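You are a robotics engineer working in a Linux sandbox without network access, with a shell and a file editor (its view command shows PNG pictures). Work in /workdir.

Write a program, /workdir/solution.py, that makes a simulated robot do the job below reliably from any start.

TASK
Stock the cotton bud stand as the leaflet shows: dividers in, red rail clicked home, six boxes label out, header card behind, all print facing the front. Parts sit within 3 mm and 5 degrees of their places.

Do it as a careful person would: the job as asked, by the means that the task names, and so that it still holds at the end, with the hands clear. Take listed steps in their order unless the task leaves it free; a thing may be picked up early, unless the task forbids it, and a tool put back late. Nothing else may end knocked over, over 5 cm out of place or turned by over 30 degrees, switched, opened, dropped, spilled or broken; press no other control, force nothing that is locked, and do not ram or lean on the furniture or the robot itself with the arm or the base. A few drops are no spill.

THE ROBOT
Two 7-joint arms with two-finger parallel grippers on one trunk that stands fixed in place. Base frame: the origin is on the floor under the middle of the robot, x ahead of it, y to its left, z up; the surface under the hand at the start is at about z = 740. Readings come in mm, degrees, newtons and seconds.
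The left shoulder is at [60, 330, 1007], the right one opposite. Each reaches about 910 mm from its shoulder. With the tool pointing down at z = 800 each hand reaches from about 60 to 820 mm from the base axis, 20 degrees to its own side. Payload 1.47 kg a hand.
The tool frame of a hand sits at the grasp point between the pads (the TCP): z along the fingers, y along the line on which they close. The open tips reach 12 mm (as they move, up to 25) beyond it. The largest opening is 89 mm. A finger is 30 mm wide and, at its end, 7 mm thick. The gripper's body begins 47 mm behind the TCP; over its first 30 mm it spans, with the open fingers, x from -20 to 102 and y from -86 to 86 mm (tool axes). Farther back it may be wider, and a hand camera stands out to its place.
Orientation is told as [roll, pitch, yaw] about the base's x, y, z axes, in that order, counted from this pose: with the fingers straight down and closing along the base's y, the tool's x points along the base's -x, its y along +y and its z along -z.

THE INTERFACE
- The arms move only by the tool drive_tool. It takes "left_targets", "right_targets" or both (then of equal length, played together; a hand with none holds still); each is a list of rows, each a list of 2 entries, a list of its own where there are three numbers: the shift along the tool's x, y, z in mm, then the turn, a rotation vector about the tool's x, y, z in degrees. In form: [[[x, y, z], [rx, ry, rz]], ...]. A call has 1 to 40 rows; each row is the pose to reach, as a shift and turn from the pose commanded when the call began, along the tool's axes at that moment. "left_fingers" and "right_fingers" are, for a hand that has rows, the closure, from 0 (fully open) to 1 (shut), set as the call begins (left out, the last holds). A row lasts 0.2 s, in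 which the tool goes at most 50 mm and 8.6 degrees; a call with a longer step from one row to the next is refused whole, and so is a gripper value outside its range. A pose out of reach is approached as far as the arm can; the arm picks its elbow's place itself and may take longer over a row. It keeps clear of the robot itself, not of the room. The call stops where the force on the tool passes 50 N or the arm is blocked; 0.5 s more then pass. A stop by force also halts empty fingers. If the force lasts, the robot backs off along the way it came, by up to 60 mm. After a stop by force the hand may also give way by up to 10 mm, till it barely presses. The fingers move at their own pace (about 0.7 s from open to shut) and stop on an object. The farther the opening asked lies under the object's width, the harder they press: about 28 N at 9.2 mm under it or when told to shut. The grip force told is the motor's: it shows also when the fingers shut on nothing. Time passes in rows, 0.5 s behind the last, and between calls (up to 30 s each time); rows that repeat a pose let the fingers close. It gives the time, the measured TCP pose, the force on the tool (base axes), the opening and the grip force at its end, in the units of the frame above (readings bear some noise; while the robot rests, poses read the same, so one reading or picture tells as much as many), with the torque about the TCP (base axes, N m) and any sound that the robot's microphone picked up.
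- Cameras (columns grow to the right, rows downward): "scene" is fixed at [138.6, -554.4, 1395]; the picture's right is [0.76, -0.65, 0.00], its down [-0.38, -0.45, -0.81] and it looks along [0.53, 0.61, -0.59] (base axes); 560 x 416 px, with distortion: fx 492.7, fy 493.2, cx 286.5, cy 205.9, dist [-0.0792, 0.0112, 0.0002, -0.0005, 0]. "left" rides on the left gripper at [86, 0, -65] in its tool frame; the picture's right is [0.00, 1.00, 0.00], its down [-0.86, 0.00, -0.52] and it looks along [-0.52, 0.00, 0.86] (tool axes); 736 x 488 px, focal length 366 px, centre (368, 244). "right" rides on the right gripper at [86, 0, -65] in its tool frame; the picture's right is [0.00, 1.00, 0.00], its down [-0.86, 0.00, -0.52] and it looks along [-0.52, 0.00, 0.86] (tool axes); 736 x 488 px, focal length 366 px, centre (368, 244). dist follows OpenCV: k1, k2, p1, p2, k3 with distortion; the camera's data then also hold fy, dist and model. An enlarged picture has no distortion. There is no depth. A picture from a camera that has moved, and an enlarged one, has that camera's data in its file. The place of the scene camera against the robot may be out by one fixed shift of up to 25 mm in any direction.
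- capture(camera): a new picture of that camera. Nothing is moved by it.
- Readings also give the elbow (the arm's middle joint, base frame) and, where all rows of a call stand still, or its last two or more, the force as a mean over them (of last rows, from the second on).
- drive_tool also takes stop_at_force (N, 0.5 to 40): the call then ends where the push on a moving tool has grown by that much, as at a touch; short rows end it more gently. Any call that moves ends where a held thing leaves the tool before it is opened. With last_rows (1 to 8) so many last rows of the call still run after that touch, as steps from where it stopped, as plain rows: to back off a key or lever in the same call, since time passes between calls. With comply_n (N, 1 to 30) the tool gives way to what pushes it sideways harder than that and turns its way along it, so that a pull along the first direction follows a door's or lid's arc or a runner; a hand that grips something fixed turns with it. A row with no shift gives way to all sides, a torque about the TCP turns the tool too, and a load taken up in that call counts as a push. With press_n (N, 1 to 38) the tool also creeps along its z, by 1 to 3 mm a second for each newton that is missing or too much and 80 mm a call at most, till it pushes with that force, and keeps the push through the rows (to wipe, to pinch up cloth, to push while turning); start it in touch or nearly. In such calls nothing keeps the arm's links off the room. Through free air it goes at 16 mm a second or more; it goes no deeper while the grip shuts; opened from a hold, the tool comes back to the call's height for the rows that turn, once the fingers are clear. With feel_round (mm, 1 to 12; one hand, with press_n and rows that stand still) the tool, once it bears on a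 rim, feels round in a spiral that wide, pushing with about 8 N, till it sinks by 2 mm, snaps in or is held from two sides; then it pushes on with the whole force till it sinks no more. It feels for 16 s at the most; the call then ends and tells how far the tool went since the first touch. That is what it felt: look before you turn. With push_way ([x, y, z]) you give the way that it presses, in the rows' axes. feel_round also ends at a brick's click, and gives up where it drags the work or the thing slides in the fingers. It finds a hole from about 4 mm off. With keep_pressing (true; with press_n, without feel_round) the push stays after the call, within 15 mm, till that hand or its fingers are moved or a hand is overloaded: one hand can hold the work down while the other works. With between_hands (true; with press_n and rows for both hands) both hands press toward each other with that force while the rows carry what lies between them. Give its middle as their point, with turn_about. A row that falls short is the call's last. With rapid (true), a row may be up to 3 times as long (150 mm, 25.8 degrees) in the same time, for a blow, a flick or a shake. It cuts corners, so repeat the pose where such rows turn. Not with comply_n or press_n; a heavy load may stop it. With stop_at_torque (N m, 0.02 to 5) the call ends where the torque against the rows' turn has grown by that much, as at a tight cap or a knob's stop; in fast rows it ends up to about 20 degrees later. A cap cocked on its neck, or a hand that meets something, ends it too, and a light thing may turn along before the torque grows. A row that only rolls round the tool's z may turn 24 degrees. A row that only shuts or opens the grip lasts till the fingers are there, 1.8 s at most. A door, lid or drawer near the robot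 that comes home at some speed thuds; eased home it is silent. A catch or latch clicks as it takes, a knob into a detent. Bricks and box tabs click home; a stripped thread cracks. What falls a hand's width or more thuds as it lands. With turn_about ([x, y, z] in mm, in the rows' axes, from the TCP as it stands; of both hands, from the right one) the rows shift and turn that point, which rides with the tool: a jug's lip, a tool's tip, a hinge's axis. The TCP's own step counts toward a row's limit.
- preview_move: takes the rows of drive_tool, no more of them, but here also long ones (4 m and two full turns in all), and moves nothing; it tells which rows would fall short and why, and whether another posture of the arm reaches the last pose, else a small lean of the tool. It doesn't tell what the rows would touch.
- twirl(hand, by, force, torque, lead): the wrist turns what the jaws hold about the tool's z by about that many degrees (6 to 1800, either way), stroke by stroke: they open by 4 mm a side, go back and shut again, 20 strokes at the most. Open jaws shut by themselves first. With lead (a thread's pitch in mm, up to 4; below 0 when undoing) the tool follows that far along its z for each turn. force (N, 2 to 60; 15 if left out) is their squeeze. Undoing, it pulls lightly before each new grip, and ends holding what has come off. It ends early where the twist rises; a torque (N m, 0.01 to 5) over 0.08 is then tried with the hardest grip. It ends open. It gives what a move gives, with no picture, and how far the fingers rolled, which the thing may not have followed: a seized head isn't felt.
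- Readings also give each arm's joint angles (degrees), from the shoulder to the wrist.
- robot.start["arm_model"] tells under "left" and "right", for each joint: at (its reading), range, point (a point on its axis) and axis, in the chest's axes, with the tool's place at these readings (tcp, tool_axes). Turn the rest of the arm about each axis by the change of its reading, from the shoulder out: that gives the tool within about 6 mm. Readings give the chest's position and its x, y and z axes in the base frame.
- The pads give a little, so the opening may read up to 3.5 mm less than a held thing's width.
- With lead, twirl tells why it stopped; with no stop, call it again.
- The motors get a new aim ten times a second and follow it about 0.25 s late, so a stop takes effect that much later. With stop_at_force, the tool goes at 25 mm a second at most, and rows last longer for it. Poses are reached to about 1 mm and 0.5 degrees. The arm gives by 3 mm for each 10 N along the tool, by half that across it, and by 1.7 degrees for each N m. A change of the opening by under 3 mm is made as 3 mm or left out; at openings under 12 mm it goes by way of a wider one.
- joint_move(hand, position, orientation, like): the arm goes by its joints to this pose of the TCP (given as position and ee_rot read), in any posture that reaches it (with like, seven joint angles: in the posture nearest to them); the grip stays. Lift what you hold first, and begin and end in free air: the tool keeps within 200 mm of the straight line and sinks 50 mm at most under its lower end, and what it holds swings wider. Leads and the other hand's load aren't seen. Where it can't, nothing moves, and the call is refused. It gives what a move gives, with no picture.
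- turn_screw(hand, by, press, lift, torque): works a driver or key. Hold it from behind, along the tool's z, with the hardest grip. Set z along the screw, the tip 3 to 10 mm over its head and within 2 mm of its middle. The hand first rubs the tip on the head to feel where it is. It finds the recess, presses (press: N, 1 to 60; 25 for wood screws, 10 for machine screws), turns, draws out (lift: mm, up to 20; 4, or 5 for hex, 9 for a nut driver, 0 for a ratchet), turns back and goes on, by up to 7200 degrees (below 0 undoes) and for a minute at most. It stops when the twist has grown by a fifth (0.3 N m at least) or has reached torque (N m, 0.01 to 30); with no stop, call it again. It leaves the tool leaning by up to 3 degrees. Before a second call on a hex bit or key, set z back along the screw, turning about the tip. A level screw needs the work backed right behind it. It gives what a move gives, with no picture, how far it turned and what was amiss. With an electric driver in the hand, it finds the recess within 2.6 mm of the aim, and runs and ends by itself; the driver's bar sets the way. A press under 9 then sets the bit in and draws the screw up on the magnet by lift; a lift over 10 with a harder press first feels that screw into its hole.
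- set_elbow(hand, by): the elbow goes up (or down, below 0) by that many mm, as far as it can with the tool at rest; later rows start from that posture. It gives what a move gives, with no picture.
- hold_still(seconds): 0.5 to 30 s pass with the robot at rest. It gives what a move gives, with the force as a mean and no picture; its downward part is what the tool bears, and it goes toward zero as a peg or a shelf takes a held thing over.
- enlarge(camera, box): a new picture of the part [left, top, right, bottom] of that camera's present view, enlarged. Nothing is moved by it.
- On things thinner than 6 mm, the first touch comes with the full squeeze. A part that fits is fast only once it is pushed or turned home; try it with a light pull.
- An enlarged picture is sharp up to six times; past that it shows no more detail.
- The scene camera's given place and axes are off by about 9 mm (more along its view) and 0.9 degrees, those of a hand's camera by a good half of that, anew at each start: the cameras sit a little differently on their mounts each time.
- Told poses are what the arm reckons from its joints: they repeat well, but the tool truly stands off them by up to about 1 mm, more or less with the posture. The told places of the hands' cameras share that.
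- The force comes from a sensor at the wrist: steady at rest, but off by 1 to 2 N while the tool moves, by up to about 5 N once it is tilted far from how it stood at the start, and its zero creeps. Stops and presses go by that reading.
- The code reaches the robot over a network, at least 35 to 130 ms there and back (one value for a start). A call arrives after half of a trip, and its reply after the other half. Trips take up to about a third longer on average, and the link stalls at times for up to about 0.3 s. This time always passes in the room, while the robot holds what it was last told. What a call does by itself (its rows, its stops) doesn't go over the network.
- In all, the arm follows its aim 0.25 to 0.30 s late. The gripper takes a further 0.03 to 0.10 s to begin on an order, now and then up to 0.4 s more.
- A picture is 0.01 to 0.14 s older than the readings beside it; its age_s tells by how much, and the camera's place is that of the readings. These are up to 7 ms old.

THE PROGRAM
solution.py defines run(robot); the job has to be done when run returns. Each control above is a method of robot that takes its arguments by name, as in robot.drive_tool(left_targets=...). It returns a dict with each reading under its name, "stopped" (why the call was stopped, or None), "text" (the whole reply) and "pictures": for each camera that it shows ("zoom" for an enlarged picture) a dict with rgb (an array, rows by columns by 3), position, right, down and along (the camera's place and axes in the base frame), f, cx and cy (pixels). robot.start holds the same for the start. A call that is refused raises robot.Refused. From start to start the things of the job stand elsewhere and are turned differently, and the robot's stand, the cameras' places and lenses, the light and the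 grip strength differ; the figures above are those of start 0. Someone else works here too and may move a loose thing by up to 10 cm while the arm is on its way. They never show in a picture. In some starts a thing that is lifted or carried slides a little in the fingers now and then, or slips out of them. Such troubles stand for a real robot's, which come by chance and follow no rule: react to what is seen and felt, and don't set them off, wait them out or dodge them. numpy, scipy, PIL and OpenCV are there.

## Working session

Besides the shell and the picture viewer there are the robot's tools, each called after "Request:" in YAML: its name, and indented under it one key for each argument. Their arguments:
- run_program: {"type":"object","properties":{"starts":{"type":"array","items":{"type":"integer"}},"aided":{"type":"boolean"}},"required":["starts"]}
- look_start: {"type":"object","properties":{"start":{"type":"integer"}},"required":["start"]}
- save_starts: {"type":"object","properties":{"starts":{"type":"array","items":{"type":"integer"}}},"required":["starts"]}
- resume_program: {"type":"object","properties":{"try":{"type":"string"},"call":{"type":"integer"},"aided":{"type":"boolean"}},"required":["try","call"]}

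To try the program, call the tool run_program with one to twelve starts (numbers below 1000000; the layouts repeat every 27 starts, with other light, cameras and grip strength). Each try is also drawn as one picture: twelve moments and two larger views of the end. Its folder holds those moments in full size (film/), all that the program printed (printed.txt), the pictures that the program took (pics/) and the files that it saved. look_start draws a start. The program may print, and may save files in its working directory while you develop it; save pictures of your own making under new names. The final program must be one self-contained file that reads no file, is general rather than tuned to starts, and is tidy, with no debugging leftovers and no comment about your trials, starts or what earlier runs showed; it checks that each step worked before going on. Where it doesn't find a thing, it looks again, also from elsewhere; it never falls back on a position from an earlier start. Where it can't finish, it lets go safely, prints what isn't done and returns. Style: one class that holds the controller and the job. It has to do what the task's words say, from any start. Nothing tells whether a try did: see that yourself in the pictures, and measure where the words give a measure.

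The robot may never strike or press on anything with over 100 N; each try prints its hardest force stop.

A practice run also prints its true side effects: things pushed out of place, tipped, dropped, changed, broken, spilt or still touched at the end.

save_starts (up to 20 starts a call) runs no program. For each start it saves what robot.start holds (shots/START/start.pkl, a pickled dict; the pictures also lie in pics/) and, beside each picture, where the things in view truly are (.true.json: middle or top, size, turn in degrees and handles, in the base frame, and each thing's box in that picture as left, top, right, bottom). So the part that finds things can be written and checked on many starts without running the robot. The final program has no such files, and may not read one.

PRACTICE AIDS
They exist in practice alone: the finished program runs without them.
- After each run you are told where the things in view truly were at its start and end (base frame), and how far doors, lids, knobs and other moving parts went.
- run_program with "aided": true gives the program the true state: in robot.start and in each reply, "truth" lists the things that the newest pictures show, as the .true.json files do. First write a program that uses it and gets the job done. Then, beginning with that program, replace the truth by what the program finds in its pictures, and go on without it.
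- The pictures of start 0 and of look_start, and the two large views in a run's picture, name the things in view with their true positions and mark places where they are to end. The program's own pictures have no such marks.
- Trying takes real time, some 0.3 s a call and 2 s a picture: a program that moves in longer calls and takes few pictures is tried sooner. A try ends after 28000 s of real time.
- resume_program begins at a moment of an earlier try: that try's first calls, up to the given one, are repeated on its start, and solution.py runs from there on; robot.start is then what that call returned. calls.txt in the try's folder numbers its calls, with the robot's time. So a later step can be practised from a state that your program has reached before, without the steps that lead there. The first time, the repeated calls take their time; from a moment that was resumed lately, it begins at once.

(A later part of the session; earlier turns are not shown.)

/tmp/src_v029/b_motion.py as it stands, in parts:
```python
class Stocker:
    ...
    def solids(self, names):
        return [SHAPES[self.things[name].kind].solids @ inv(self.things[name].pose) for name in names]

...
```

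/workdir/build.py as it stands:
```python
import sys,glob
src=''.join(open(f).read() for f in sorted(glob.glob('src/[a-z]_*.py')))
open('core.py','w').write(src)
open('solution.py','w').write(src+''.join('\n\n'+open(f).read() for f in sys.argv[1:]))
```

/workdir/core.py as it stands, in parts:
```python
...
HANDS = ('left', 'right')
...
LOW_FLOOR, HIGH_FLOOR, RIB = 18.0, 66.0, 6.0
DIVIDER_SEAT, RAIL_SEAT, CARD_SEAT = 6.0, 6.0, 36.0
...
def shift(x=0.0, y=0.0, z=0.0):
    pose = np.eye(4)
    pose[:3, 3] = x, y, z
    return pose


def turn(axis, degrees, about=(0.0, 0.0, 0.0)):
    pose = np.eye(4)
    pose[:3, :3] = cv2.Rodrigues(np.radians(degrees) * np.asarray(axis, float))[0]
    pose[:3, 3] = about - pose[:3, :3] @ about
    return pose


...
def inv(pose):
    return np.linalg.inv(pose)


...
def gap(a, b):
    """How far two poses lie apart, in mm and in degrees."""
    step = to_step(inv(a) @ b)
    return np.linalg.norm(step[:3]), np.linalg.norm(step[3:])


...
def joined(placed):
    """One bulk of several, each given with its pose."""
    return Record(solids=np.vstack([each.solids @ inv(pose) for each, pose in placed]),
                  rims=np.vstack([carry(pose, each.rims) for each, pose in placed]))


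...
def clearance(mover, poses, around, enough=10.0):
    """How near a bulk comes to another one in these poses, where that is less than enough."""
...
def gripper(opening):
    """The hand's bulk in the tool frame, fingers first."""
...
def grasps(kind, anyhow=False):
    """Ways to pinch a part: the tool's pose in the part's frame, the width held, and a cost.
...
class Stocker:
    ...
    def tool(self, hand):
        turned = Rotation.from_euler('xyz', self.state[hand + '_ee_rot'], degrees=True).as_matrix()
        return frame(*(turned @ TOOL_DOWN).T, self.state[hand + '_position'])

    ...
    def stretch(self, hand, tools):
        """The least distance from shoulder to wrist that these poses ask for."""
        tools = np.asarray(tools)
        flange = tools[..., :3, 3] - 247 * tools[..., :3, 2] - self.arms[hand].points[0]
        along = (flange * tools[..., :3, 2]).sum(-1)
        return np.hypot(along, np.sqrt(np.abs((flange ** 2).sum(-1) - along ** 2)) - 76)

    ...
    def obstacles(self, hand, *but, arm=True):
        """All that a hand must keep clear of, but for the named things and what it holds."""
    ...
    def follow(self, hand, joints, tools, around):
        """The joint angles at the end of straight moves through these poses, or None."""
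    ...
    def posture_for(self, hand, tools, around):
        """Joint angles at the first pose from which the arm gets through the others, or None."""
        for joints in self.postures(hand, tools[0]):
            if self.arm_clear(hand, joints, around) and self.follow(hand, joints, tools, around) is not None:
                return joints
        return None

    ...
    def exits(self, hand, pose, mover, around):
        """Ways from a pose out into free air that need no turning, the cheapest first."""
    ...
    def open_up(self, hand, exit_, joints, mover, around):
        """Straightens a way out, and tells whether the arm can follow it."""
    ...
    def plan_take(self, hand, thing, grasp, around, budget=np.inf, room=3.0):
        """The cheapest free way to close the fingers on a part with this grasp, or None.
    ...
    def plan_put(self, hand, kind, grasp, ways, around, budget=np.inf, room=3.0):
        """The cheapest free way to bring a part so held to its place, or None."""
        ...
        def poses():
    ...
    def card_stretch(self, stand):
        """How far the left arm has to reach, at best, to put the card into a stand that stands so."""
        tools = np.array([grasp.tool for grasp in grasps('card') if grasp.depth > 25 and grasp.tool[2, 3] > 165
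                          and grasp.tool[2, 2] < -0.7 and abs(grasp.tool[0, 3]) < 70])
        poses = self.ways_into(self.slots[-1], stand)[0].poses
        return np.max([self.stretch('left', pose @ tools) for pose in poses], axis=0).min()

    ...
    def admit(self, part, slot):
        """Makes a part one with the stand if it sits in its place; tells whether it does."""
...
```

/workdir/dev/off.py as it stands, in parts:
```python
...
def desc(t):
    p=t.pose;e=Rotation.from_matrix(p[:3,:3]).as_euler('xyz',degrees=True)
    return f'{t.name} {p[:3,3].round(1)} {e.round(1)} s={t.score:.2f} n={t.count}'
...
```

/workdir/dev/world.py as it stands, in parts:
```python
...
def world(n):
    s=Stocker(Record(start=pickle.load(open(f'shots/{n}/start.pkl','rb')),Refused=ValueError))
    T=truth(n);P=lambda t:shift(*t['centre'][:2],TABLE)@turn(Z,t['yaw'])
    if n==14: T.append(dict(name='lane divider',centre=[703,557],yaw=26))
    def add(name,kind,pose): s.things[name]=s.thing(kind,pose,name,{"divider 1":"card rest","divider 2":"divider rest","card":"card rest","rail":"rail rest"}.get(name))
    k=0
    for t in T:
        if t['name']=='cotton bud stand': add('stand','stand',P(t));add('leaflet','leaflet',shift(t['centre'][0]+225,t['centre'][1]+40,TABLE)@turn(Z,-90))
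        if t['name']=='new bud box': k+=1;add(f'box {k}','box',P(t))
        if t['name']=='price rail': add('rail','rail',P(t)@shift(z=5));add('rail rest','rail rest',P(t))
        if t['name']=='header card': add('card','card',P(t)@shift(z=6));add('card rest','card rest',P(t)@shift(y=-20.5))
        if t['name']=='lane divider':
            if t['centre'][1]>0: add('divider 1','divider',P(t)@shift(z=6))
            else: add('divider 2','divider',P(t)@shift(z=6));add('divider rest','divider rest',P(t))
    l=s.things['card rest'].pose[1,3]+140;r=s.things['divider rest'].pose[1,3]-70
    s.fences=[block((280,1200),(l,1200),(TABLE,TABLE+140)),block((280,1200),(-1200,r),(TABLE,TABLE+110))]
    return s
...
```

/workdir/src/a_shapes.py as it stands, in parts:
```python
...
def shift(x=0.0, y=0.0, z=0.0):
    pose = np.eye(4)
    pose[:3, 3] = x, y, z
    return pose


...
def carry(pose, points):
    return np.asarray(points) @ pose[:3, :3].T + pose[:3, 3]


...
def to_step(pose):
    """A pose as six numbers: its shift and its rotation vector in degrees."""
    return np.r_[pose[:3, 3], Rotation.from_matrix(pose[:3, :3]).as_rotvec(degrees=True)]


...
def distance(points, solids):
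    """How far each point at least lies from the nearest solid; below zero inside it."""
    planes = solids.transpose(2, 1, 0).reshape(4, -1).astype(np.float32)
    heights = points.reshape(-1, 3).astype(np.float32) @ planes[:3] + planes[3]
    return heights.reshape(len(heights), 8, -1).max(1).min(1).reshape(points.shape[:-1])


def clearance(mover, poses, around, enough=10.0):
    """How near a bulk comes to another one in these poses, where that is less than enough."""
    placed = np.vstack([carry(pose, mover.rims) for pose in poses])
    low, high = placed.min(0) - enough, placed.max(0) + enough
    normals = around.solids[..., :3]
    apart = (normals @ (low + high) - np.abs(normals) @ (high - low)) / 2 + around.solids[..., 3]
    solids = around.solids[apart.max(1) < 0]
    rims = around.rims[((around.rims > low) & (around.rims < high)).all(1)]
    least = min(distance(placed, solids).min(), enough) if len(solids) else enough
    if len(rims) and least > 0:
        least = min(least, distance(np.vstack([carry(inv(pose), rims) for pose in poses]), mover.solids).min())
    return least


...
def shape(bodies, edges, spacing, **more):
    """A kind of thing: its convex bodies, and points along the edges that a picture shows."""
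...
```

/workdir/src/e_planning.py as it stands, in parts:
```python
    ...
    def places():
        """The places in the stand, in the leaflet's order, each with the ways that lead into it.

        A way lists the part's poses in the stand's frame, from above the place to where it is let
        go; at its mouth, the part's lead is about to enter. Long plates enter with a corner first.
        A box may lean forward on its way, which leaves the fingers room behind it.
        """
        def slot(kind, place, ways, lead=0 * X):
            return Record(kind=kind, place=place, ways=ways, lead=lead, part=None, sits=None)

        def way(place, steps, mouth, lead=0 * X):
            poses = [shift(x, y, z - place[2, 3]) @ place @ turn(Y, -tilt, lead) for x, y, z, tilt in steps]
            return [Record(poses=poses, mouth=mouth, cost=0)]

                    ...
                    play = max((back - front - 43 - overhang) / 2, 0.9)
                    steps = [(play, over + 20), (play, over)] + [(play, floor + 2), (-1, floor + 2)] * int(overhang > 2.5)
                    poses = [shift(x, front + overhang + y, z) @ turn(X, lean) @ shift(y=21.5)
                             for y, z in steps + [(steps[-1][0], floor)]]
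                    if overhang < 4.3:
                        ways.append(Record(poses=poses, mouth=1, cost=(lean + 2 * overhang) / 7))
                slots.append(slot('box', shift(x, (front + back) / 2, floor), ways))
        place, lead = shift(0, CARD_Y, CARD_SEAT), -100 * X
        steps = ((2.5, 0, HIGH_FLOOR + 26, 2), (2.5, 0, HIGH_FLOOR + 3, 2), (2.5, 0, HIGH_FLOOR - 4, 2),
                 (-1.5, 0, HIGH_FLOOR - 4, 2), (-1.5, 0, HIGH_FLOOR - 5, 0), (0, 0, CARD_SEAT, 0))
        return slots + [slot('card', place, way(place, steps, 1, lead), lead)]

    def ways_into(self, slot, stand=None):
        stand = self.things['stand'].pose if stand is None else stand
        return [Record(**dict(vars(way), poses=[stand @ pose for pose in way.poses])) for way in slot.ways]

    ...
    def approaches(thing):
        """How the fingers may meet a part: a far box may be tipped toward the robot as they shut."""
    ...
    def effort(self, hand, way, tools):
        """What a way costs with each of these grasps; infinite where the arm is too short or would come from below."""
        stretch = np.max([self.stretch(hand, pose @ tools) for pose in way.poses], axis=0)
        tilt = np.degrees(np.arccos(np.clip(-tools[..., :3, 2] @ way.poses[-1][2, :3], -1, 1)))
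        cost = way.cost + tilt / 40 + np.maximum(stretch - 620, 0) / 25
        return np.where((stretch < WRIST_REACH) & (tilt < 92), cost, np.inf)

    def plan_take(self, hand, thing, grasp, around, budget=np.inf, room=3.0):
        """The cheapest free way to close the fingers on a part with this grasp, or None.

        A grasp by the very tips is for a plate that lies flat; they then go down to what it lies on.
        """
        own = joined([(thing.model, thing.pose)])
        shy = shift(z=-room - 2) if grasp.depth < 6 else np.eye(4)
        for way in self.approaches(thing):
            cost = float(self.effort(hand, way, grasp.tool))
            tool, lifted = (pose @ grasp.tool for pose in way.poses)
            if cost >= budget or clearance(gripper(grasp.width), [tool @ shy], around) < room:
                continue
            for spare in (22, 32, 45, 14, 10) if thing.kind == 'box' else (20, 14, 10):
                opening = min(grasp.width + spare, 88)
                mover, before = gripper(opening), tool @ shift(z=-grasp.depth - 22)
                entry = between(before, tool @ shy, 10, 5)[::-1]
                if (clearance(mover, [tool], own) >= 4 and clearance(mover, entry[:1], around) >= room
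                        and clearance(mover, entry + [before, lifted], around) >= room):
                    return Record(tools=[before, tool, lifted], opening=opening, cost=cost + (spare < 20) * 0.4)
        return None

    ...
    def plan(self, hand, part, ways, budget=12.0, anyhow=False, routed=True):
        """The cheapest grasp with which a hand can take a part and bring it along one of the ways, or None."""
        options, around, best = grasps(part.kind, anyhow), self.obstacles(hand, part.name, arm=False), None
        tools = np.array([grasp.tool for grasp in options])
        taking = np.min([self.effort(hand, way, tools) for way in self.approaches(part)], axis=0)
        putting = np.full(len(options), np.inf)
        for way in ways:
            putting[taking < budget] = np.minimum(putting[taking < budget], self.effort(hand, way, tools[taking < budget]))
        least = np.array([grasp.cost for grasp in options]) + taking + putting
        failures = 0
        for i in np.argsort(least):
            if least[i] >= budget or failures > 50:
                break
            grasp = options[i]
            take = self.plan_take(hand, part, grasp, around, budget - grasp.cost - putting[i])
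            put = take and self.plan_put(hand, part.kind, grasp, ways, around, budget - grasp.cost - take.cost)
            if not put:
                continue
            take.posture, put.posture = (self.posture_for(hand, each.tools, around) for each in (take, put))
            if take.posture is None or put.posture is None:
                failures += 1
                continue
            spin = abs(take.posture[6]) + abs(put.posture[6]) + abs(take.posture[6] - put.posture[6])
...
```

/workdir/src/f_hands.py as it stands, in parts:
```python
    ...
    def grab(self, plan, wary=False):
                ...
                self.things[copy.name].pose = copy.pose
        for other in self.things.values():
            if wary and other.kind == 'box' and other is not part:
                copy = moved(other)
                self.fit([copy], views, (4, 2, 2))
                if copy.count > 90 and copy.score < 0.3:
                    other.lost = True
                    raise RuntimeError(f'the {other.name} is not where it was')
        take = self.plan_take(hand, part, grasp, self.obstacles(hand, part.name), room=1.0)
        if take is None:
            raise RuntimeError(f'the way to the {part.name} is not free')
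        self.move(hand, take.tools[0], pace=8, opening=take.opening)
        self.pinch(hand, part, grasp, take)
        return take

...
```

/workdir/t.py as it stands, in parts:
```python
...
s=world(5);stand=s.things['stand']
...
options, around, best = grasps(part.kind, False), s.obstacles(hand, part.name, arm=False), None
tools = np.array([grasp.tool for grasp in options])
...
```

```bash
cd /workdir; export OMP_NUM_THREADS=1 OPENBLAS_NUM_THREADS=1; cat > t2.py <<'E'
exec(open('t.py').read().split("C=collections")[0])
g=options[np.argsort(least)[0]]
take=s.plan_take(hand,part,g,around);put=s.plan_put(hand,'card',g,ways,around)
take.posture=s.posture_for(hand,take.tools,around);put.posture=s.posture_for(hand,put.tools,around)
lifted = Record(hand=hand, pose=take.tools[-1], joints=s.follow(hand, take.posture, take.tools, around),
                                loaded=True, bulk=joined([(gripper(g.width), np.eye(4)), (part.model, inv(g.tool))]))
for pose,q in ((lifted.pose,lifted.joints),(put.tools[0],put.posture)):
    t0=time.time();print('from',pose[:3,3],clearance(lifted.bulk,[pose],around),s.stretch(hand,pose))
    for e in islice(s.exits(hand,pose,lifted.bulk,around),45):
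        print(round(e.cost),e.end.round(),s.open_up(hand,e,q,lifted.bulk,around),round(time.time()-t0,2))
E
python t2.py
```

```text
card [758.5 581.1 771.8] [  0.  -14.5  -4. ] s=0.00 n=0 632.7861354768012
3968 1886 1746 [3.48 3.48 3.48 3.48 3.53 3.53 3.64 3.64 3.66 3.66]
from [707.56 584.61 971.15] 8.799988 493.43893675229043
23 [708. 585. 987.] True 0.0
49 [737. 583. 987.] True 0.01
49 [710. 615. 987.] True 0.01
49 [705. 555. 987.] True 0.01
49 [678. 587. 987.] True 0.02
58 [ 708.  585. 1019.] True 0.02
66 [740. 612. 987.] True 0.03
66 [735. 553. 987.] True 0.03
66 [680. 617. 987.] True 0.03
66 [676. 557. 987.] True 0.03
86 [ 737.  583. 1035.] True 0.04
86 [ 710.  615. 1035.] True 0.05
86 [ 705.  555. 1035.] True 0.05
86 [ 678.  587. 1035.] True 0.05
88 [712. 644. 971.] True 0.06
106 [ 708.  585. 1067.] True 0.09
109 [ 770.  610. 1019.] True 0.1
109 [ 765.  551. 1019.] True 0.1
109 [ 742.  642. 1019.] True 0.1
109 [ 733.  523. 1019.] True 0.1
109 [ 682.  647. 1019.] True 0.11
109 [ 673.  527. 1019.] True 0.11
109 [ 650.  619. 1019.] True 0.11
109 [ 646.  559. 1019.] True 0.12
116 [797. 578. 987.] True 0.12
116 [701. 495. 987.] True 0.12
116 [618. 591. 987.] True 0.13
120 [763. 521. 987.] True 0.15
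120 [644. 529. 987.] True 0.15
123 [ 714.  674. 1003.] True 0.16
125 [652. 649. 971.] True 0.17
125 [772. 640. 971.] True 0.17
131 [ 797.  578. 1035.] True 0.2
131 [ 701.  495. 1035.] True 0.2
131 [ 618.  591. 1035.] True 0.21
139 [ 770.  610. 1067.] True 0.23
139 [ 765.  551. 1067.] True 0.23
139 [ 682.  647. 1067.] True 0.24
139 [ 673.  527. 1067.] True 0.24
146 [ 648.  589. 1083.] True 0.26
160 [ 744.  672. 1067.] True 0.33
162 [ 804.  668. 1003.] True 0.34
162 [ 624.  681. 1003.] True 0.35
162 [ 761.  491. 1051.] True 0.36
162 [ 622.  651. 1051.] True 0.36
from [ 727.01  138.96 1009.89] 7.3999996 640.3027515528496
```

```bash
cd /workdir; export OMP_NUM_THREADS=1 OPENBLAS_NUM_THREADS=1; python - <<'E'
import re
p='src/e_planning.py';s=open(p).read()
s=s.replace("""        steps = ((2.5, 0, HIGH_FLOOR + 26, 2), (2.5, 0, HIGH_FLOOR + 3, 2), (2.5, 0, HIGH_FLOOR - 4, 2),
                 (-1.5, 0, HIGH_FLOOR - 4, 2), (-1.5, 0, HIGH_FLOOR - 5, 0), (0, 0, CARD_SEAT, 0))
        return slots + [slot('card', place, way(place, steps, 1, lead), lead)]
""","""        steps = ((2.5, 0, HIGH_FLOOR + 95, 2), (2.5, 0, HIGH_FLOOR + 3, 2), (2.5, 0, HIGH_FLOOR - 4, 2),
                 (-1.5, 0, HIGH_FLOOR - 4, 2), (-1.5, 0, HIGH_FLOOR - 5, 0), (0, 0, CARD_SEAT, 0))
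        ways = way(place, steps, 1, lead)
        ways[0].poses[0] = ways[0].poses[0] @ turn(X, 12)
        return slots + [slot('card', place, ways, lead)]
""")
s=s.replace("A box may lean forward on its way, which leaves the fingers room behind it.","Leaning forward on the way leaves the fingers room behind a box, and spares the arm some reach.")
open(p,'w').write(s)
E
python build.py; cat > t.py <<'E'
from dev.world import *
import time,collections
s=world(6);stand=s.things['stand']
for slot in s.slots[:3]:
    part=[t for t in s.things.values() if t.kind==slot.kind][0];part.pose=stand.pose@slot.place;s.admit(part,slot)
for slot,n in zip(s.slots[3:8],(1,2,4,5,6)):
    part=s.things[f'box {n}'];part.pose=stand.pose@slot.place;s.admit(part,slot)
part=s.things['box 3'];ways=s.ways_into(s.slots[8]);budget=12
for hand in HANDS:
    options, around, best = grasps(part.kind, False), s.obstacles(hand, part.name, arm=False), None
    tools = np.array([grasp.tool for grasp in options])
    taking = np.min([s.effort(hand, way, tools) for way in s.approaches(part)], axis=0)
    putting=np.min([s.effort(hand,w,tools) for w in ways],axis=0)
    least = np.array([grasp.cost for grasp in options]) + taking + putting
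    print(np.isfinite(taking).sum(),np.isfinite(putting).sum(),np.isfinite(least).sum(),np.sort(least)[:10])
    for i in np.argsort(least)[:400:10]:
        if least[i]>20: break
        g=options[i];t0=time.time()
        take=s.plan_take(hand,part,g,around);put=s.plan_put(hand,'box',g,ways,around)
        pt=take and s.posture_for(hand,take.tools,around);pp=put and s.posture_for(hand,put.tools,around)
        print(round(least[i],1),g.depth,g.tool[:3,3].round(),g.tool[:3,2].round(2),g.tool[1,1].round(),bool(take),bool(put),None if pt is None else np.degrees(pt).round(),None if pp is None else np.degrees(pp).round(),round(time.time()-t0,2))
E
python t.py
```

```text
3948 6088 3702 [3.56 3.56 3.63 3.63 3.63 3.63 3.65 3.65 3.7  3.7 ]
3.6 42 [ 0.  0. 57.] [ 0.  0. -1.] -1.0 False False None None 0.01
3.7 34 [ 4.  0. 65.] [ 0.  0. -1.] -1.0 False True None [ 34.  24.  -0.  95.  -7.  50. -59.] 0.04
3.8 42 [ 3.  0. 57.] [-0.14  0.   -0.99] -1.0 False False None None 0.01
3.8 42 [18.  0. 57.] [ 0.  0. -1.] 1.0 False False None None 0.01
3.9 34 [ 4.  0. 65.] [-0.14  0.   -0.99] -1.0 False False None None 0.01
3.9 34 [18.  0. 65.] [ 0.  0. -1.] -1.0 False True None [ 35.  25.  -0.  93.  -7.  51. -58.] 0.02
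4.0 34 [ 8.  0. 66.] [-0.14  0.   -0.99] 1.0 False False None None 0.01
4.0 34 [22.  0. 65.] [ 0.  0. -1.] 1.0 False True None [ 36.  26.  -0.  93.  -7.  51. 123.] 0.02
4.0 42 [16.  0. 58.] [-0.14  0.   -0.99] -1.0 False False None None 0.01
4.1 34 [13.  0. 65.] [-0.14  0.   -0.99] 1.0 False False None None 0.01
4.1 34 [27.  0. 65.] [ 0.  0. -1.] 1.0 False True None [ 36.  26.  -0.  92.  -7.  52. 123.] 0.02
4.1 42 [21.  0. 57.] [-0.14  0.   -0.99] 1.0 False False None None 0.01
4.2 26 [-4.  0. 73.] [-0.14  0.   -0.99] 1.0 False True None [ 36.  27.  -0.  88. -14.  61. 125.] 0.02
4.2 34 [10.  0. 65.] [ 0.14  0.   -0.99] 1.0 False False None None 0.01
4.2 42 [-12.   0.  57.] [ 0.14  0.   -0.99] 1.0 False False None None 0.01
4.2 26 [ 9.  0. 73.] [-0.14  0.   -0.99] -1.0 False True None [ 37.  28.  -0.  86. -14.  62. -54.] 0.01
4.2 34 [14.  0. 65.] [ 0.14  0.   -0.99] 1.0 False False None None 0.01
4.3 34 [36.  0. 65.] [ 0.  0. -1.] -1.0 False True None [ 37.  27.  -0.  91.  -7.  52. -56.] 0.02
4.3 26 [22.  0. 73.] [ 0.  0. -1.] -1.0 False True None [ 35.  26.  -0.  90.  -6.  55. -59.] 0.01
4.3 42 [-16.   0.  58.] [ 0.14  0.   -0.99] -1.0 False False None None 0.01
4.3 26 [14.  0. 73.] [-0.14  0.   -0.99] 1.0 False True None [ 37.  29.  -0.  85. -14.  62. 127.] 0.01
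4.3 34 [-31.   0.  65.] [ 0.  0. -1.] 1.0 False True None [ 31.  21.  -0. 100.  -6.  49. 118.] 0.02
4.4 42 [45.  0. 57.] [ 0.  0. -1.] 1.0 False False None None 0.01
4.4 34 [23.  0. 65.] [ 0.14  0.   -0.99] -1.0 False False None None 0.01
4.4 26 [-22.   0.  73.] [ 0.  0. -1.] -1.0 False True None [ 31.  22.  -0.  96.  -5.  53. -63.] 0.01
4.4 34 [-17.   0.  66.] [ 0.14  0.   -0.99] -1.0 False False None None 0.01
4.4 42 [33.  0. 58.] [ 0.14  0.   -0.99] -1.0 False False None None 0.01
4.4 42 [19.  0. 58.] [-0.26  0.   -0.97] 1.0 False False None None 0.01
4.5 18 [ 9.  0. 81.] [ 0.  0. -1.] 1.0 False True None [ 34.  26.  -0.  88.  -4.  59. 119.] 0.02
4.5 34 [-16.   0.  66.] [-0.26  0.   -0.97] -1.0 False False None None 0.01
4.5 42 [38.  0. 57.] [ 0.14  0.   -0.99] -1.0 False False None None 0.01
4.5 42 [-5.  0. 58.] [ 0.26  0.   -0.97] -1.0 False False None None 0.01
4.5 34 [-22.   0.  65.] [ 0.14  0.   -0.99] -1.0 False False None None 0.01
4.5 26 [ 9.  0. 73.] [-0.26  0.   -0.97] -1.0 False True None [ 39.  30.  -0.  83. -21.  66. -48.] 0.01
4.6 26 [-14.   0.  73.] [ 0.14  0.   -0.99] 1.0 False True None [ 30.  21.   0.  99.   5.  48. 109.] 0.01
4.6 34 [21.  0. 66.] [-0.26  0.   -0.97] 1.0 False False None None 0.01
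4.6 42 [13.  0. 58.] [ 0.26  0.   -0.97] 1.0 False False None None 0.01
4.6 42 [-27.   0.  58.] [-0.26  0.   -0.97] 1.0 False False None None 0.01
4.6 34 [-37.   0.  65.] [-0.14  0.   -0.99] -1.0 False False None None 0.01
4.6 18 [-13.   0.  81.] [ 0.  0. -1.] -1.0 False True None [ 32.  24.  -0.  91.  -4.  58. -63.] 0.01
0 5604 0 [inf inf inf inf inf inf inf inf inf inf]
```

```bash
cd /workdir; for d in runs/029_start* runs/011_start*; do echo $d; grep -h -E "# \[(stand|leaflet) " $d/log.txt | head -2; done; ls shots/6/pics
```

```text
runs/029_start1
47 # [stand [670.7  46.6 740. ] [  0.1   0.  -83.9] s=0.99 n=2963]
47 # [leaflet [911.4 115.6 740.4] [ -0.1   0.  -87.5] s=0.89 n=170]
runs/029_start14
47 # [stand [703.2 149.5 740. ] [ -0.1  -0.  -92. ] s=0.97 n=2953]
47 # [leaflet [929.4 190.7 740.2] [ -0.  -0. -90.] s=0.82 n=151]
runs/029_start2
46 # [stand [691.8  90.5 740. ] [  0.1   0.  -95.6] s=0.98 n=2945]
46 # [leaflet [904.8 118.2 740.3] [ -0.  -0. -90.] s=0.80 n=113]
runs/029_start3
48 # [stand [632.9 -50.9 739.9] [  0.1   0.  -89.3] s=0.99 n=2955]
48 # [leaflet [873.6 -63.3 740.2] [ -0.   -0.  -89.1] s=0.85 n=184]
runs/029_start5
47 # [stand [654.2 135.1 740. ] [  0.1   0.  -95.1] s=0.97 n=2933]
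47 # [leaflet [915.4 168.9 740. ] [ -0.    0.  -93.3] s=0.63 n=156]
runs/029_start8
runs/011_start1
runs/011_start14
runs/011_start8
000_left.json
000_left.png
000_left.true.json
000_right.json
000_right.png
000_right.true.json
000_scene.json
000_scene.png
000_scene.true.json
```

View /workdir/shots/6/pics/000_scene.png

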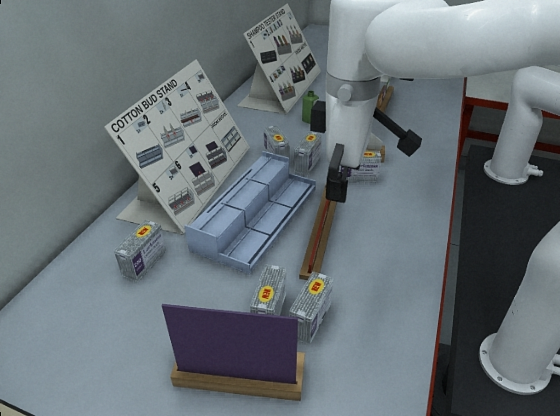

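```bash
cd /workdir; export OMP_NUM_THREADS=1 OPENBLAS_NUM_THREADS=1
python - <<'E'
p='dev/world.py';s=open(p).read()
s=s.replace("    l=s.things['card rest']","""    L=s.things['leaflet'];B=joined([(t.model,t.pose) for t in s.things.values() if t is not L])
    for dx,dy in sorted(product(range(0,60,10),range(-120,100,10)),key=lambda d:np.hypot(*d)):
        if clearance(L.model,[shift(dx,dy)@L.pose],B,20)>15: L.pose=shift(dx,dy)@L.pose;break
    l=s.things['card rest']""")
open(p,'w').write(s)
E
python -m cProfile -s tottime dev/planall.py 5 2>&1 | head -30; PYTHONPATH=. python dev/planall.py 6
```

```text
5 77 r2 c1.6 t0 d42 l0 | l1 c3.1 t30 d34 l0 | lra c2.0 t0 d15 l0 | l1 c0.8 t0 d42 l0 | l2 c1.0 t0 d42 l0 | r5 c1.5 t-8 d42 l0 | r6 c4.2 t-8 d26 l10 | l3 c5.7 t0 d26 l10 | r4 c4.0 t0 d26 l10 | lca c3.1 t22 d42 l0
         42910850 function calls (42894704 primitive calls) in 77.515 seconds

   Ordered by: internal time

   ncalls  tottime  percall  cumtime  percall filename:lineno(function)
  2078184   31.767    0.000   31.767    0.000 {method 'reduce' of 'numpy.ufunc' objects}
    94521    5.432    0.000   42.138    0.000 core.py:161(clearance)
   873286    3.988    0.000    8.809    0.000 core.py:57(turn)
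   884810    3.499    0.000    3.499    0.000 {Rodrigues}
   801094    2.892    0.000    2.969    0.000 core.py:72(carry)
   154318    2.310    0.000   24.020    0.000 core.py:154(distance)
   308056    1.972    0.000    3.022    0.000 core.py:507(stretch)
  1674160    1.929    0.000    2.641    0.000 _twodim_base_impl.py:176(eye)
      740    1.450    0.002   14.459    0.020 core.py:568(exits)
    71221    1.280    0.000    4.996    0.000 core.py:80(to_step)
    93389    1.279    0.000    4.881    0.000 core.py:1141(effort)
    53711    1.256    0.000    6.237    0.000 core.py:467(forward)
    20329    1.020    0.000    4.140    0.000 core.py:1131(approaches)
    71221    0.947    0.000    1.874    0.000 numeric.py:2373(isclose)
   219814    0.937    0.000    2.098    0.000 _linalg.py:557(inv)
   421645    0.688    0.000    1.216    0.000 _linalg.py:2623(norm)
        5    0.642    0.128    3.412    0.682 core.py:336(grasps)
    82750    0.621    0.000    0.857    0.000 _index_tricks_impl.py:344(__getitem__)
    31623    0.536    0.000    5.770    0.000 core.py:95(between)
   646282    0.489    0.000    1.520    0.000 core.py:51(shift)
  1674178    0.462    0.000    0.462    0.000 {built-in method numpy.zeros}
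   193928    0.439    0.000    0.855    0.000 shape_base.py:220(vstack)
   141660    0.372    0.000    2.071    0.000 core.py:85(from_step)
     2384    0.350    0.000    8.837    0.004 core.py:557(sweep)Traceback (most recent call last):
  File "/workdir/dev/planall.py", line 1, in <module>
    from dev.world import *
  File "/workdir/dev/world.py", line 1, in <module>
    from dev.off import *
  File "/workdir/dev/off.py", line 2, in <module>
    from core import *
  File "/workdir/core.py", line 15, in <module>
    import cv2
ModuleNotFoundError: No module named 'cv2'
```

```bash
cd /workdir; export OMP_NUM_THREADS=1 OPENBLAS_NUM_THREADS=1
python - <<'E'
p='src/a_shapes.py';s=open(p).read()
s=s.replace("""    return np.asarray(points) @ pose[:3, :3].T + pose[:3, 3]
""","""    return (pose[:3, :3] @ np.transpose(points)).T + pose[:3, 3]
""")
s=s.replace("""    planes = solids.transpose(2, 1, 0).reshape(4, -1).astype(np.float32)
    heights = points.reshape(-1, 3).astype(np.float32) @ planes[:3] + planes[3]
    return heights.reshape(len(heights), 8, -1).max(1).min(1).reshape(points.shape[:-1])
""","""    planes = solids.transpose(1, 0, 2).reshape(-1, 4).astype(np.float32)
    heights = planes[:, :3] @ points.reshape(-1, 3).T.astype(np.float32) + planes[:, 3:]
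    return heights.reshape(8, len(solids), -1).max(0).min(0).reshape(points.shape[:-1])
""")
s=s.replace("""    solids = around.solids[apart.max(1) < 0]
""","""    solids = around.solids[(apart < 0).all(1)]
""")
s=s.replace("""    pose = np.eye(4)
    pose[:3, 3] = x, y, z
    return pose
""","""    return np.array([[1, 0, 0, x], [0, 1, 0, y], [0, 0, 1, z], [0, 0, 0, 1]], float)
""")
s=s.replace("""    pose = np.eye(4)
    pose[:3, :3] = cv2.Rodrigues""","""    pose = shift()
    pose[:3, :3] = cv2.Rodrigues""")
open(p,'w').write(s)
p='src/e_planning.py';s=open(p).read()
s=s.replace("def plan_take(self, hand, thing, grasp, around, budget=np.inf, room=3.0):","def plan_take(self, hand, thing, grasp, ways, around, budget=np.inf, room=3.0):")
s=s.replace("""        for way in self.approaches(thing):
            cost""","""        for way in ways:
            cost""")
s=s.replace("""        taking = np.min([self.effort(hand, way, tools) for way in self.approaches(part)], axis=0)
""","""        approaches = self.approaches(part)
        taking = np.min([self.effort(hand, way, tools) for way in approaches], axis=0)
""")
s=s.replace("self.plan_take(hand, part, grasp, around, budget","self.plan_take(hand, part, grasp, approaches, around, budget")
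open(p,'w').write(s)
p='src/f_hands.py';s=open(p).read()
s=s.replace("self.plan_take(hand, part, grasp, self.obstacles","self.plan_take(hand, part, grasp, self.approaches(part), self.obstacles")
open(p,'w').write(s)
E
python build.py
python -m cProfile -s cumtime dev/planall.py 5 2>&1 | head -40 | cut -c1-150
```

```text
5 40 r2 c1.6 t0 d42 l0 | l1 c3.1 t30 d34 l0 | lra c2.0 t0 d15 l0 | l1 c0.8 t0 d42 l0 | l2 c1.0 t0 d42 l0 | r5 c1.5 t-8 d42 l0 | r6 c4.2 t-8 d26 l10 | 
         40464451 function calls (40448308 primitive calls) in 40.310 seconds

   Ordered by: cumulative time

   ncalls  tottime  percall  cumtime  percall filename:lineno(function)
    398/1    0.002    0.000   40.312   40.312 {built-in method builtins.exec}
        1    0.001    0.001   40.312   40.312 planall.py:1(<module>)
       11    0.002    0.000   39.296    3.572 core.py:1218(choose)
       28    0.163    0.006   39.293    1.403 core.py:1184(plan)
       25    0.038    0.002   18.010    0.720 core.py:602(route)
    20301    0.234    0.000   11.065    0.001 core.py:1146(plan_take)
    94521    2.672    0.000   10.379    0.000 core.py:159(clearance)
     2384    0.341    0.000    8.938    0.004 core.py:555(sweep)
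      740    1.428    0.002    7.250    0.010 core.py:566(exits)
    53711    1.223    0.000    6.502    0.000 core.py:465(forward)
   644344    2.737    0.000    6.344    0.000 core.py:55(turn)
    31623    0.518    0.000    5.313    0.000 core.py:93(between)
     8276    0.136    0.000    5.066    0.001 core.py:1167(plan_put)
    71221    1.149    0.000    4.722    0.000 core.py:78(to_step)
    93389    1.207    0.000    4.671    0.000 core.py:1139(effort)
   154318    2.035    0.000    3.535    0.000 core.py:152(distance)
   801094    2.575    0.000    3.356    0.000 core.py:70(carry)
   308056    1.913    0.000    2.945    0.000 core.py:505(stretch)
        5    0.629    0.126    2.927    0.585 core.py:334(grasps)
  2078184    2.850    0.000    2.850    0.000 {method 'reduce' of 'numpy.ufunc' objects}
   655868    2.670    0.000    2.670    0.000 {Rodrigues}
     2384    0.011    0.000    2.586    0.001 {built-in method builtins.sum}
    39586    0.062    0.000    2.575    0.000 core.py:561(<genexpr>)
     2339    0.251    0.000    2.473    0.001 core.py:474(solve)
   219814    0.138    0.000    2.164    0.000 core.py:66(inv)
      351    0.001    0.000    2.033    0.006 core.py:1203(<genexpr>)
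      234    0.001    0.000    2.033    0.009 core.py:542(posture_for)
   219814    0.888    0.000    2.004    0.000 _linalg.py:557(inv)
   141660    0.349    0.000    1.904    0.000 core.py:83(from_step)
      749    0.006    0.000    1.820    0.002 core.py:533(follow)
    71221    0.896    0.000    1.790    0.000 numeric.py:2373(isclose)
  1061684    0.465    0.000    1.638    0.000 core.py:51(shift)
  1514093    1.422    0.000    1.422    0.000 {built-in method numpy.array}
      468    0.008    0.000    1.297    0.003 core.py:490(postures)
```

```bash
cd /workdir; export OMP_NUM_THREADS=1 OPENBLAS_NUM_THREADS=1
python - <<'E'
p='src/a_shapes.py';s=open(p).read()
s=s.replace("""    return np.r_[pose[:3, 3], Rotation.from_matrix(pose[:3, :3]).as_rotvec(degrees=True)]
""","""    return np.concatenate([pose[:3, 3], np.degrees(cv2.Rodrigues(pose[:3, :3])[0].ravel())])
""")
open(p,'w').write(s)
E
python build.py
(python -m dev.planall $(seq 0 2 26) > o1 2>&1 &  python -m dev.planall $(seq 1 2 26) > o2 2>&1; wait); sort -n o1 o2
```

```text
0 28 r2 c1.2 t0 d42 l0 | l1 c3.1 t30 d34 l0 | rra c2.0 t0 d15 l0 | l3 c0.8 t0 d42 l0 | l1 c0.8 t0 d42 l0 | r4 c1.1 t0 d42 l0 | r5 c4.0 t0 d26 l10 | l2 c4.0 t0 d26 l10 | r6 c4.8 t-40 d26 l3 | lca c2.2 t8 d42 l0
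1 20 r2 c1.2 t0 d42 l0 | l1 c3.0 t30 d34 l0 | rra c2.0 t0 d15 l0 | l3 c1.4 t8 d42 l0 | l1 c0.8 t0 d42 l0 | r5 c1.8 t-8 d42 l3 | r6 c3.9 t0 d26 l10 | l2 c4.0 t0 d26 l10 | r4 c4.0 t0 d26 l10 | lca c3.2 t40 d42 l0
2 17 r2 c1.7 t8 d42 l0 | l1 c3.2 t30 d34 l0 | lra c2.0 t0 d15 l0 | DRAW 6.0 626 | l1 c1.1 t0 d42 l0 | l3 c0.8 t0 d42 l0 | r6 c1.7 t-15 d42 l0 | r5 c3.8 t0 d18 l8 | l2 c4.0 t0 d26 l10 | r4 c4.0 t0 d26 l10 | lca c3.5 t30 d42 l0
3 69 r2 c1.2 t0 d42 l0 | l1 c3.0 t30 d34 l0 | lra c2.0 t0 d15 l0 | r6 c0.8 t0 d42 l0 | l1 c0.8 t0 d42 l0 | r5 c0.8 t0 d42 l0 | l2 c4.0 t0 d26 l10 | r4 c4.0 t0 d26 l10 | l3 c4.8 t15 d18 l8 | lca c3.3 t40 d42 l0
4 33 r2 c1.3 t0 d42 l0 | l1 c3.1 t30 d34 l0 | rra c2.0 t0 d15 l0 | DRAW 3.0 626 | l1 c1.6 t15 d42 l0 | l2 c0.9 t0 d42 l0 | r5 c1.1 t0 d42 l0 | r6 c3.9 t0 d26 l10 | r4 c4.4 t-8 d26 l10 | l3 c4.7 t0 d26 l10 | lca c3.9 t40 d42 l0
5 26 r2 c1.6 t0 d42 l0 | l1 c3.1 t30 d34 l0 | lra c2.0 t0 d15 l0 | l1 c0.8 t0 d42 l0 | l2 c1.0 t0 d42 l0 | r5 c1.5 t-8 d42 l0 | r6 c4.2 t-8 d26 l10 | l3 c5.7 t0 d26 l10 | r4 c4.0 t0 d26 l10 | lca c3.1 t22 d42 l0
6 69 r2 c1.3 t0 d42 l0 | l1 c3.1 t30 d34 l0 | lra c2.0 t0 d15 l0 | DRAW 1.5 626 | l1 c0.8 t0 d42 l0 | l2 c0.9 t0 d42 l0 | r4 c1.2 t0 d42 l0 | r5 c3.9 t0 d26 l10 | r6 c5.4 t-22 d26 l12 | l3 c6.6 t0 d18 l8 | lca c3.2 t22 d42 l0
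7 25 r2 c1.4 t0 d42 l0 | l1 c3.2 t30 d34 l0 | lra c2.0 t0 d15 l0 | l3 c0.8 t0 d42 l0 | l1 c0.8 t0 d42 l0 | l2 c1.7 t15 d42 l0 | r6 c4.0 t0 d26 l10 | r5 c5.4 t-22 d26 l12 | r4 c4.0 t0 d26 l10 | lca c2.6 t22 d42 l0
8 57 r2 c2.4 t22 d34 l0 | l1 c3.0 t30 d34 l0 | lra c2.0 t0 d15 l0 | DRAW 5.5 624 | l3 c1.7 t15 d42 l0 | l2 c0.9 t0 d42 l0 | l1 c3.0 t40 d42 l0 | r5 c4.2 t-8 d26 l10 | r4 c5.7 t-22 d26 l12 | r6 c5.0 t-50 d26 l0 | lca c3.8 t40 d42 l0
9 24 r2 c1.2 t0 d42 l0 | l1 c3.0 t30 d34 l0 | rra c2.0 t0 d15 l0 | DRAW 1.0 627 | l3 c2.2 t15 d42 l0 | l1 c1.2 t0 d42 l0 | r5 c1.9 t-8 d42 l3 | l2 c3.9 t0 d18 l8 | r4 c4.7 t-15 d18 l8 | r6 c4.2 t8 d26 l10 | lca c3.9 t40 d42 l0
10 24 r2 c1.3 t0 d42 l0 | l1 c3.0 t30 d34 l0 | rra c1.9 t0 d15 l0 | DRAW 5.5 626 | l3 c1.1 t0 d42 l0 | l1 c0.8 t0 d42 l0 | r6 c0.8 t0 d42 l0 | r5 c3.9 t0 d18 l8 | l2 c4.0 t0 d26 l10 | r4 c4.0 t0 d26 l10 | lca c3.5 t30 d42 l0
11 21 r2 c1.7 t8 d42 l0 | l1 c3.0 t30 d34 l0 | lra c2.0 t0 d15 l0 | DRAW 3.5 624 | l1 c1.5 t8 d42 l0 | l2 c0.9 t0 d42 l0 | r5 c2.8 t-15 d42 l6 | r4 c4.0 t0 d26 l10 | l3 c4.7 t0 d26 l10 | r6 c4.5 t15 d18 l8 | lca c3.7 t40 d42 l0
12 32 r2 c1.5 t0 d42 l0 | l1 c3.1 t30 d34 l0 | lra c2.0 t0 d15 l0 | l3 c0.8 t0 d42 l0 | l1 c0.8 t0 d42 l0 | l2 c1.0 t0 d42 l0 | r5 c4.1 t-8 d18 l8 | r4 c6.0 t-22 d26 l12 | r6 c5.8 t-8 d26 l10 | lca c2.4 t8 d42 l0
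13 25 r2 c1.3 t0 d42 l0 | l1 c3.1 t30 d34 l0 | rra c2.0 t0 d15 l0 | DRAW 2.0 625 | l1 c1.9 t15 d42 l0 | l3 c0.9 t0 d42 l0 | r6 c1.2 t-8 d42 l0 | r5 c3.9 t0 d26 l10 | l2 c4.0 t0 d26 l10 | r4 c3.9 t0 d26 l10 | lca c3.9 t40 d42 l0
14 23 r2 c2.4 t15 d42 l0 | l1 c3.0 t30 d34 l0 | lra c2.0 t0 d15 l0 | DRAW 6.0 624 | l1 c0.8 t0 d42 l0 | l3 c0.9 t0 d42 l0 | l2 c2.1 t22 d42 l0 | r5 c4.6 t-8 d26 l10 | r4 c6.5 t-30 d26 l12 | r6 c7.5 t8 d18 l8 | lca c3.4 t30 d42 l0
15 88 r2 c1.7 t8 d42 l0 | l1 c3.2 t30 d34 l0 | lra c2.0 t0 d15 l0 | DRAW 12.0 624 | l1 c2.3 t30 d42 l0 | l3 c1.2 t0 d42 l0 | r6 c2.2 t0 d42 l6 | r5 c3.9 t0 d26 l10 | r4 c4.0 t0 d26 l10 | l2 c4.9 t15 d18 l8 | lca c4.3 t40 d42 l0
16 30 r2 c1.3 t0 d42 l0 | l1 c3.1 t30 d34 l0 | rra c2.0 t0 d15 l0 | l1 c0.8 t0 d42 l0 | l2 c0.9 t0 d42 l0 | r6 c1.3 t-8 d42 l0 | r5 c3.8 t0 d18 l8 | l3 c4.2 t-8 d26 l10 | r4 c4.0 t0 d26 l10 | lca c2.4 t22 d42 l0
17 52 r2 c1.0 t0 d34 l0 | l1 c3.3 t30 d34 l0 | lra c2.0 t0 d15 l0 | r5 c1.6 t-15 d42 l0 | l3 c0.8 t0 d42 l0 | r6 c0.9 t0 d42 l0 | r4 c3.9 t0 d18 l8 | l1 c3.9 t0 d26 l10 | l2 c4.2 t8 d18 l8 | lca c3.7 t40 d42 l0
18 38 r2 c1.2 t0 d42 l0 | l1 c3.1 t30 d34 l0 | rra c2.0 t0 d15 l0 | l1 c1.6 t15 d42 l0 | l2 c0.9 t0 d42 l0 | r5 c1.4 t-8 d42 l0 | r6 c3.9 t0 d18 l8 | r4 c4.6 t-15 d18 l8 | l3 c6.0 t0 d26 l10 | lca c3.7 t40 d42 l0
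19 52 r2 c2.6 t30 d34 l0 | l1 c3.0 t30 d34 l0 | lra c2.0 t0 d15 l0 | DRAW 9.5 626 | l3 c2.1 t22 d42 l0 | l1 c0.9 t0 d42 l0 | l2 c4.0 t30 d42 l3 | r5 c4.2 t-8 d26 l10 | r4 c5.8 t-22 d26 l12 | r6 c4.8 t0 d26 l10 | lca c4.1 t40 d42 l0
20 22 r2 c1.2 t0 d42 l0 | l1 c3.1 t30 d34 l0 | lra c2.0 t0 d15 l0 | l1 c2.4 t30 d42 l0 | l2 c1.4 t8 d42 l0 | r5 c2.1 t0 d42 l6 | r6 c3.9 t0 d26 l10 | l3 c4.2 t0 d26 l10 | r4 c4.0 t0 d26 l10 | lca c4.6 t50 d34 l0
21 59 r2 c1.2 t0 d42 l0 | l1 c3.1 t30 d34 l0 | rra c2.0 t0 d15 l0 | DRAW 2.0 649 | r5 c2.7 t-15 d42 l6 | l1 c1.6 t15 d42 l0 | r6 c1.7 t0 d42 l3 | r4 c4.0 t0 d18 l8 | l3 c3.9 t0 d26 l10 | l2 c5.4 t15 d26 l12 | lca c5.5 t40 d42 l0
22 19 r2 c1.7 t8 d42 l0 | l1 c3.1 t30 d34 l0 | lra c2.0 t0 d15 l0 | l1 c1.6 t8 d42 l0 | l2 c0.9 t0 d42 l0 | r5 c2.7 t-22 d42 l3 | r4 c4.2 t-8 d18 l8 | l3 c4.7 t0 d26 l10 | r6 c5.9 t8 d26 l10 | lca c3.9 t40 d42 l0
23 24 r2 c1.8 t8 d42 l0 | l1 c3.0 t30 d34 l0 | lra c2.0 t0 d15 l0 | DRAW 4.0 626 | l3 c1.1 t0 d42 l0 | l1 c0.8 t0 d42 l0 | r6 c2.3 t-30 d42 l0 | l2 c4.0 t0 d26 l10 | r5 c5.7 t-22 d26 l12 | r4 c4.0 t0 d26 l10 | lca c3.6 t30 d42 l0
24 40 r2 c1.1 t0 d34 l0 | l1 c3.0 t30 d34 l0 | lra c2.0 t0 d15 l0 | r5 c0.8 t0 d42 l0 | l1 c0.8 t0 d42 l0 | r6 c0.8 t0 d42 l0 | r4 c4.0 t0 d18 l8 | l2 c4.0 t0 d26 l10 | l3 c5.4 t15 d18 l8 | lca c3.4 t40 d42 l0
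25 33 r2 c1.3 t0 d42 l0 | l1 c3.1 t30 d34 l0 | rra c1.9 t0 d15 l0 | l3 c0.8 t0 d42 l0 | l1 c0.8 t0 d42 l0 | r5 c0.8 t0 d42 l0 | r4 c4.0 t0 d18 l8 | l2 c4.0 t0 d26 l10 | r6 c4.8 t-15 d18 l8 | lca c1.8 t0 d42 l0
26 20 r2 c1.2 t0 d42 l0 | l1 c3.1 t30 d34 l0 | rra c2.0 t0 d15 l0 | l3 c1.2 t8 d42 l0 | l1 c0.8 t0 d42 l0 | r5 c1.3 t0 d42 l0 | r4 c3.9 t0 d18 l8 | l2 c4.0 t0 d26 l10 | r6 c4.1 t0 d26 l10 | lca c2.8 t30 d42 l0
```

```bash
cd /workdir; export OMP_NUM_THREADS=1 OPENBLAS_NUM_THREADS=1; cat > t.py <<'E'
from dev.world import *
for n in (21,15,19):
    s=world(n);stand=s.things['stand'];print(desc(stand))
    for k in (0,2,6,10,12):
        p=stand.pose@turn(Z,k,208*X)
        print(k,round(s.card_stretch(p)),round(gap(p,stand.pose)[0]),[(t.name,round(c)) for t in s.things.values() if t is not stand and (c:=clearance(stand.model,[p],joined([(t.model,t.pose)]),20))<20])
    if n==21:
        for t in s.things.values(): print(desc(t))
E
python t.py
```

```text
stand [706. -38. 740.] [  0.   0. -88.] s=0.00 n=0
0 664 0 [('box 6', 18), ('rail rest', 17)]
2 649 7 [('box 6', 18), ('rail rest', 5)]
6 619 22 [('rail', 0), ('rail rest', -5)]
10 590 36 [('rail', -2), ('rail rest', -3)]
12 576 43 [('rail', -3), ('rail rest', 0)]
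stand [706. -38. 740.] [  0.   0. -88.] s=0.00 n=0
leaflet [931.   2. 740.] [  0.   0. -90.] s=0.00 n=0
divider 1 [685. 338. 746.] [ 0.  0. -7.] s=0.00 n=0
divider 2 [ 503. -418.  746.] [0. 0. 4.] s=0.00 n=0
divider rest [ 503. -418.  740.] [0. 0. 4.] s=0.00 n=0
card [691. 379. 746.] [ 0.  0. -7.] s=0.00 n=0
card rest [688.5 358.7 740. ] [ 0.  0. -7.] s=0.00 n=0
box 1 [494. 214. 740.] [  0.   0. -74.] s=0.00 n=0
box 2 [608. 210. 740.] [ 0.  0. 90.] s=0.00 n=0
box 3 [683. 233. 740.] [  0.   0. -84.] s=0.00 n=0
box 4 [ 438. -299.  740.] [ 0.  0. 83.] s=0.00 n=0
box 5 [ 619. -322.  740.] [  0.   0. -90.] s=0.00 n=0
box 6 [ 722. -283.  740.] [ 0.  0. 37.] s=0.00 n=0
rail [529. -37. 745.] [   0.    0. -107.] s=0.00 n=0
rail rest [529. -37. 740.] [   0.    0. -107.] s=0.00 n=0
stand [739.  -6. 740.] [  0.   0. -94.] s=0.00 n=0
0 715 0 []
2 700 7 []
6 670 22 []
10 639 36 []
12 624 43 []
stand [753.  85. 740.] [  0.   0. -88.] s=0.00 n=0
0 698 0 []
2 683 7 []
6 652 22 []
10 622 36 []
12 607 43 []
```

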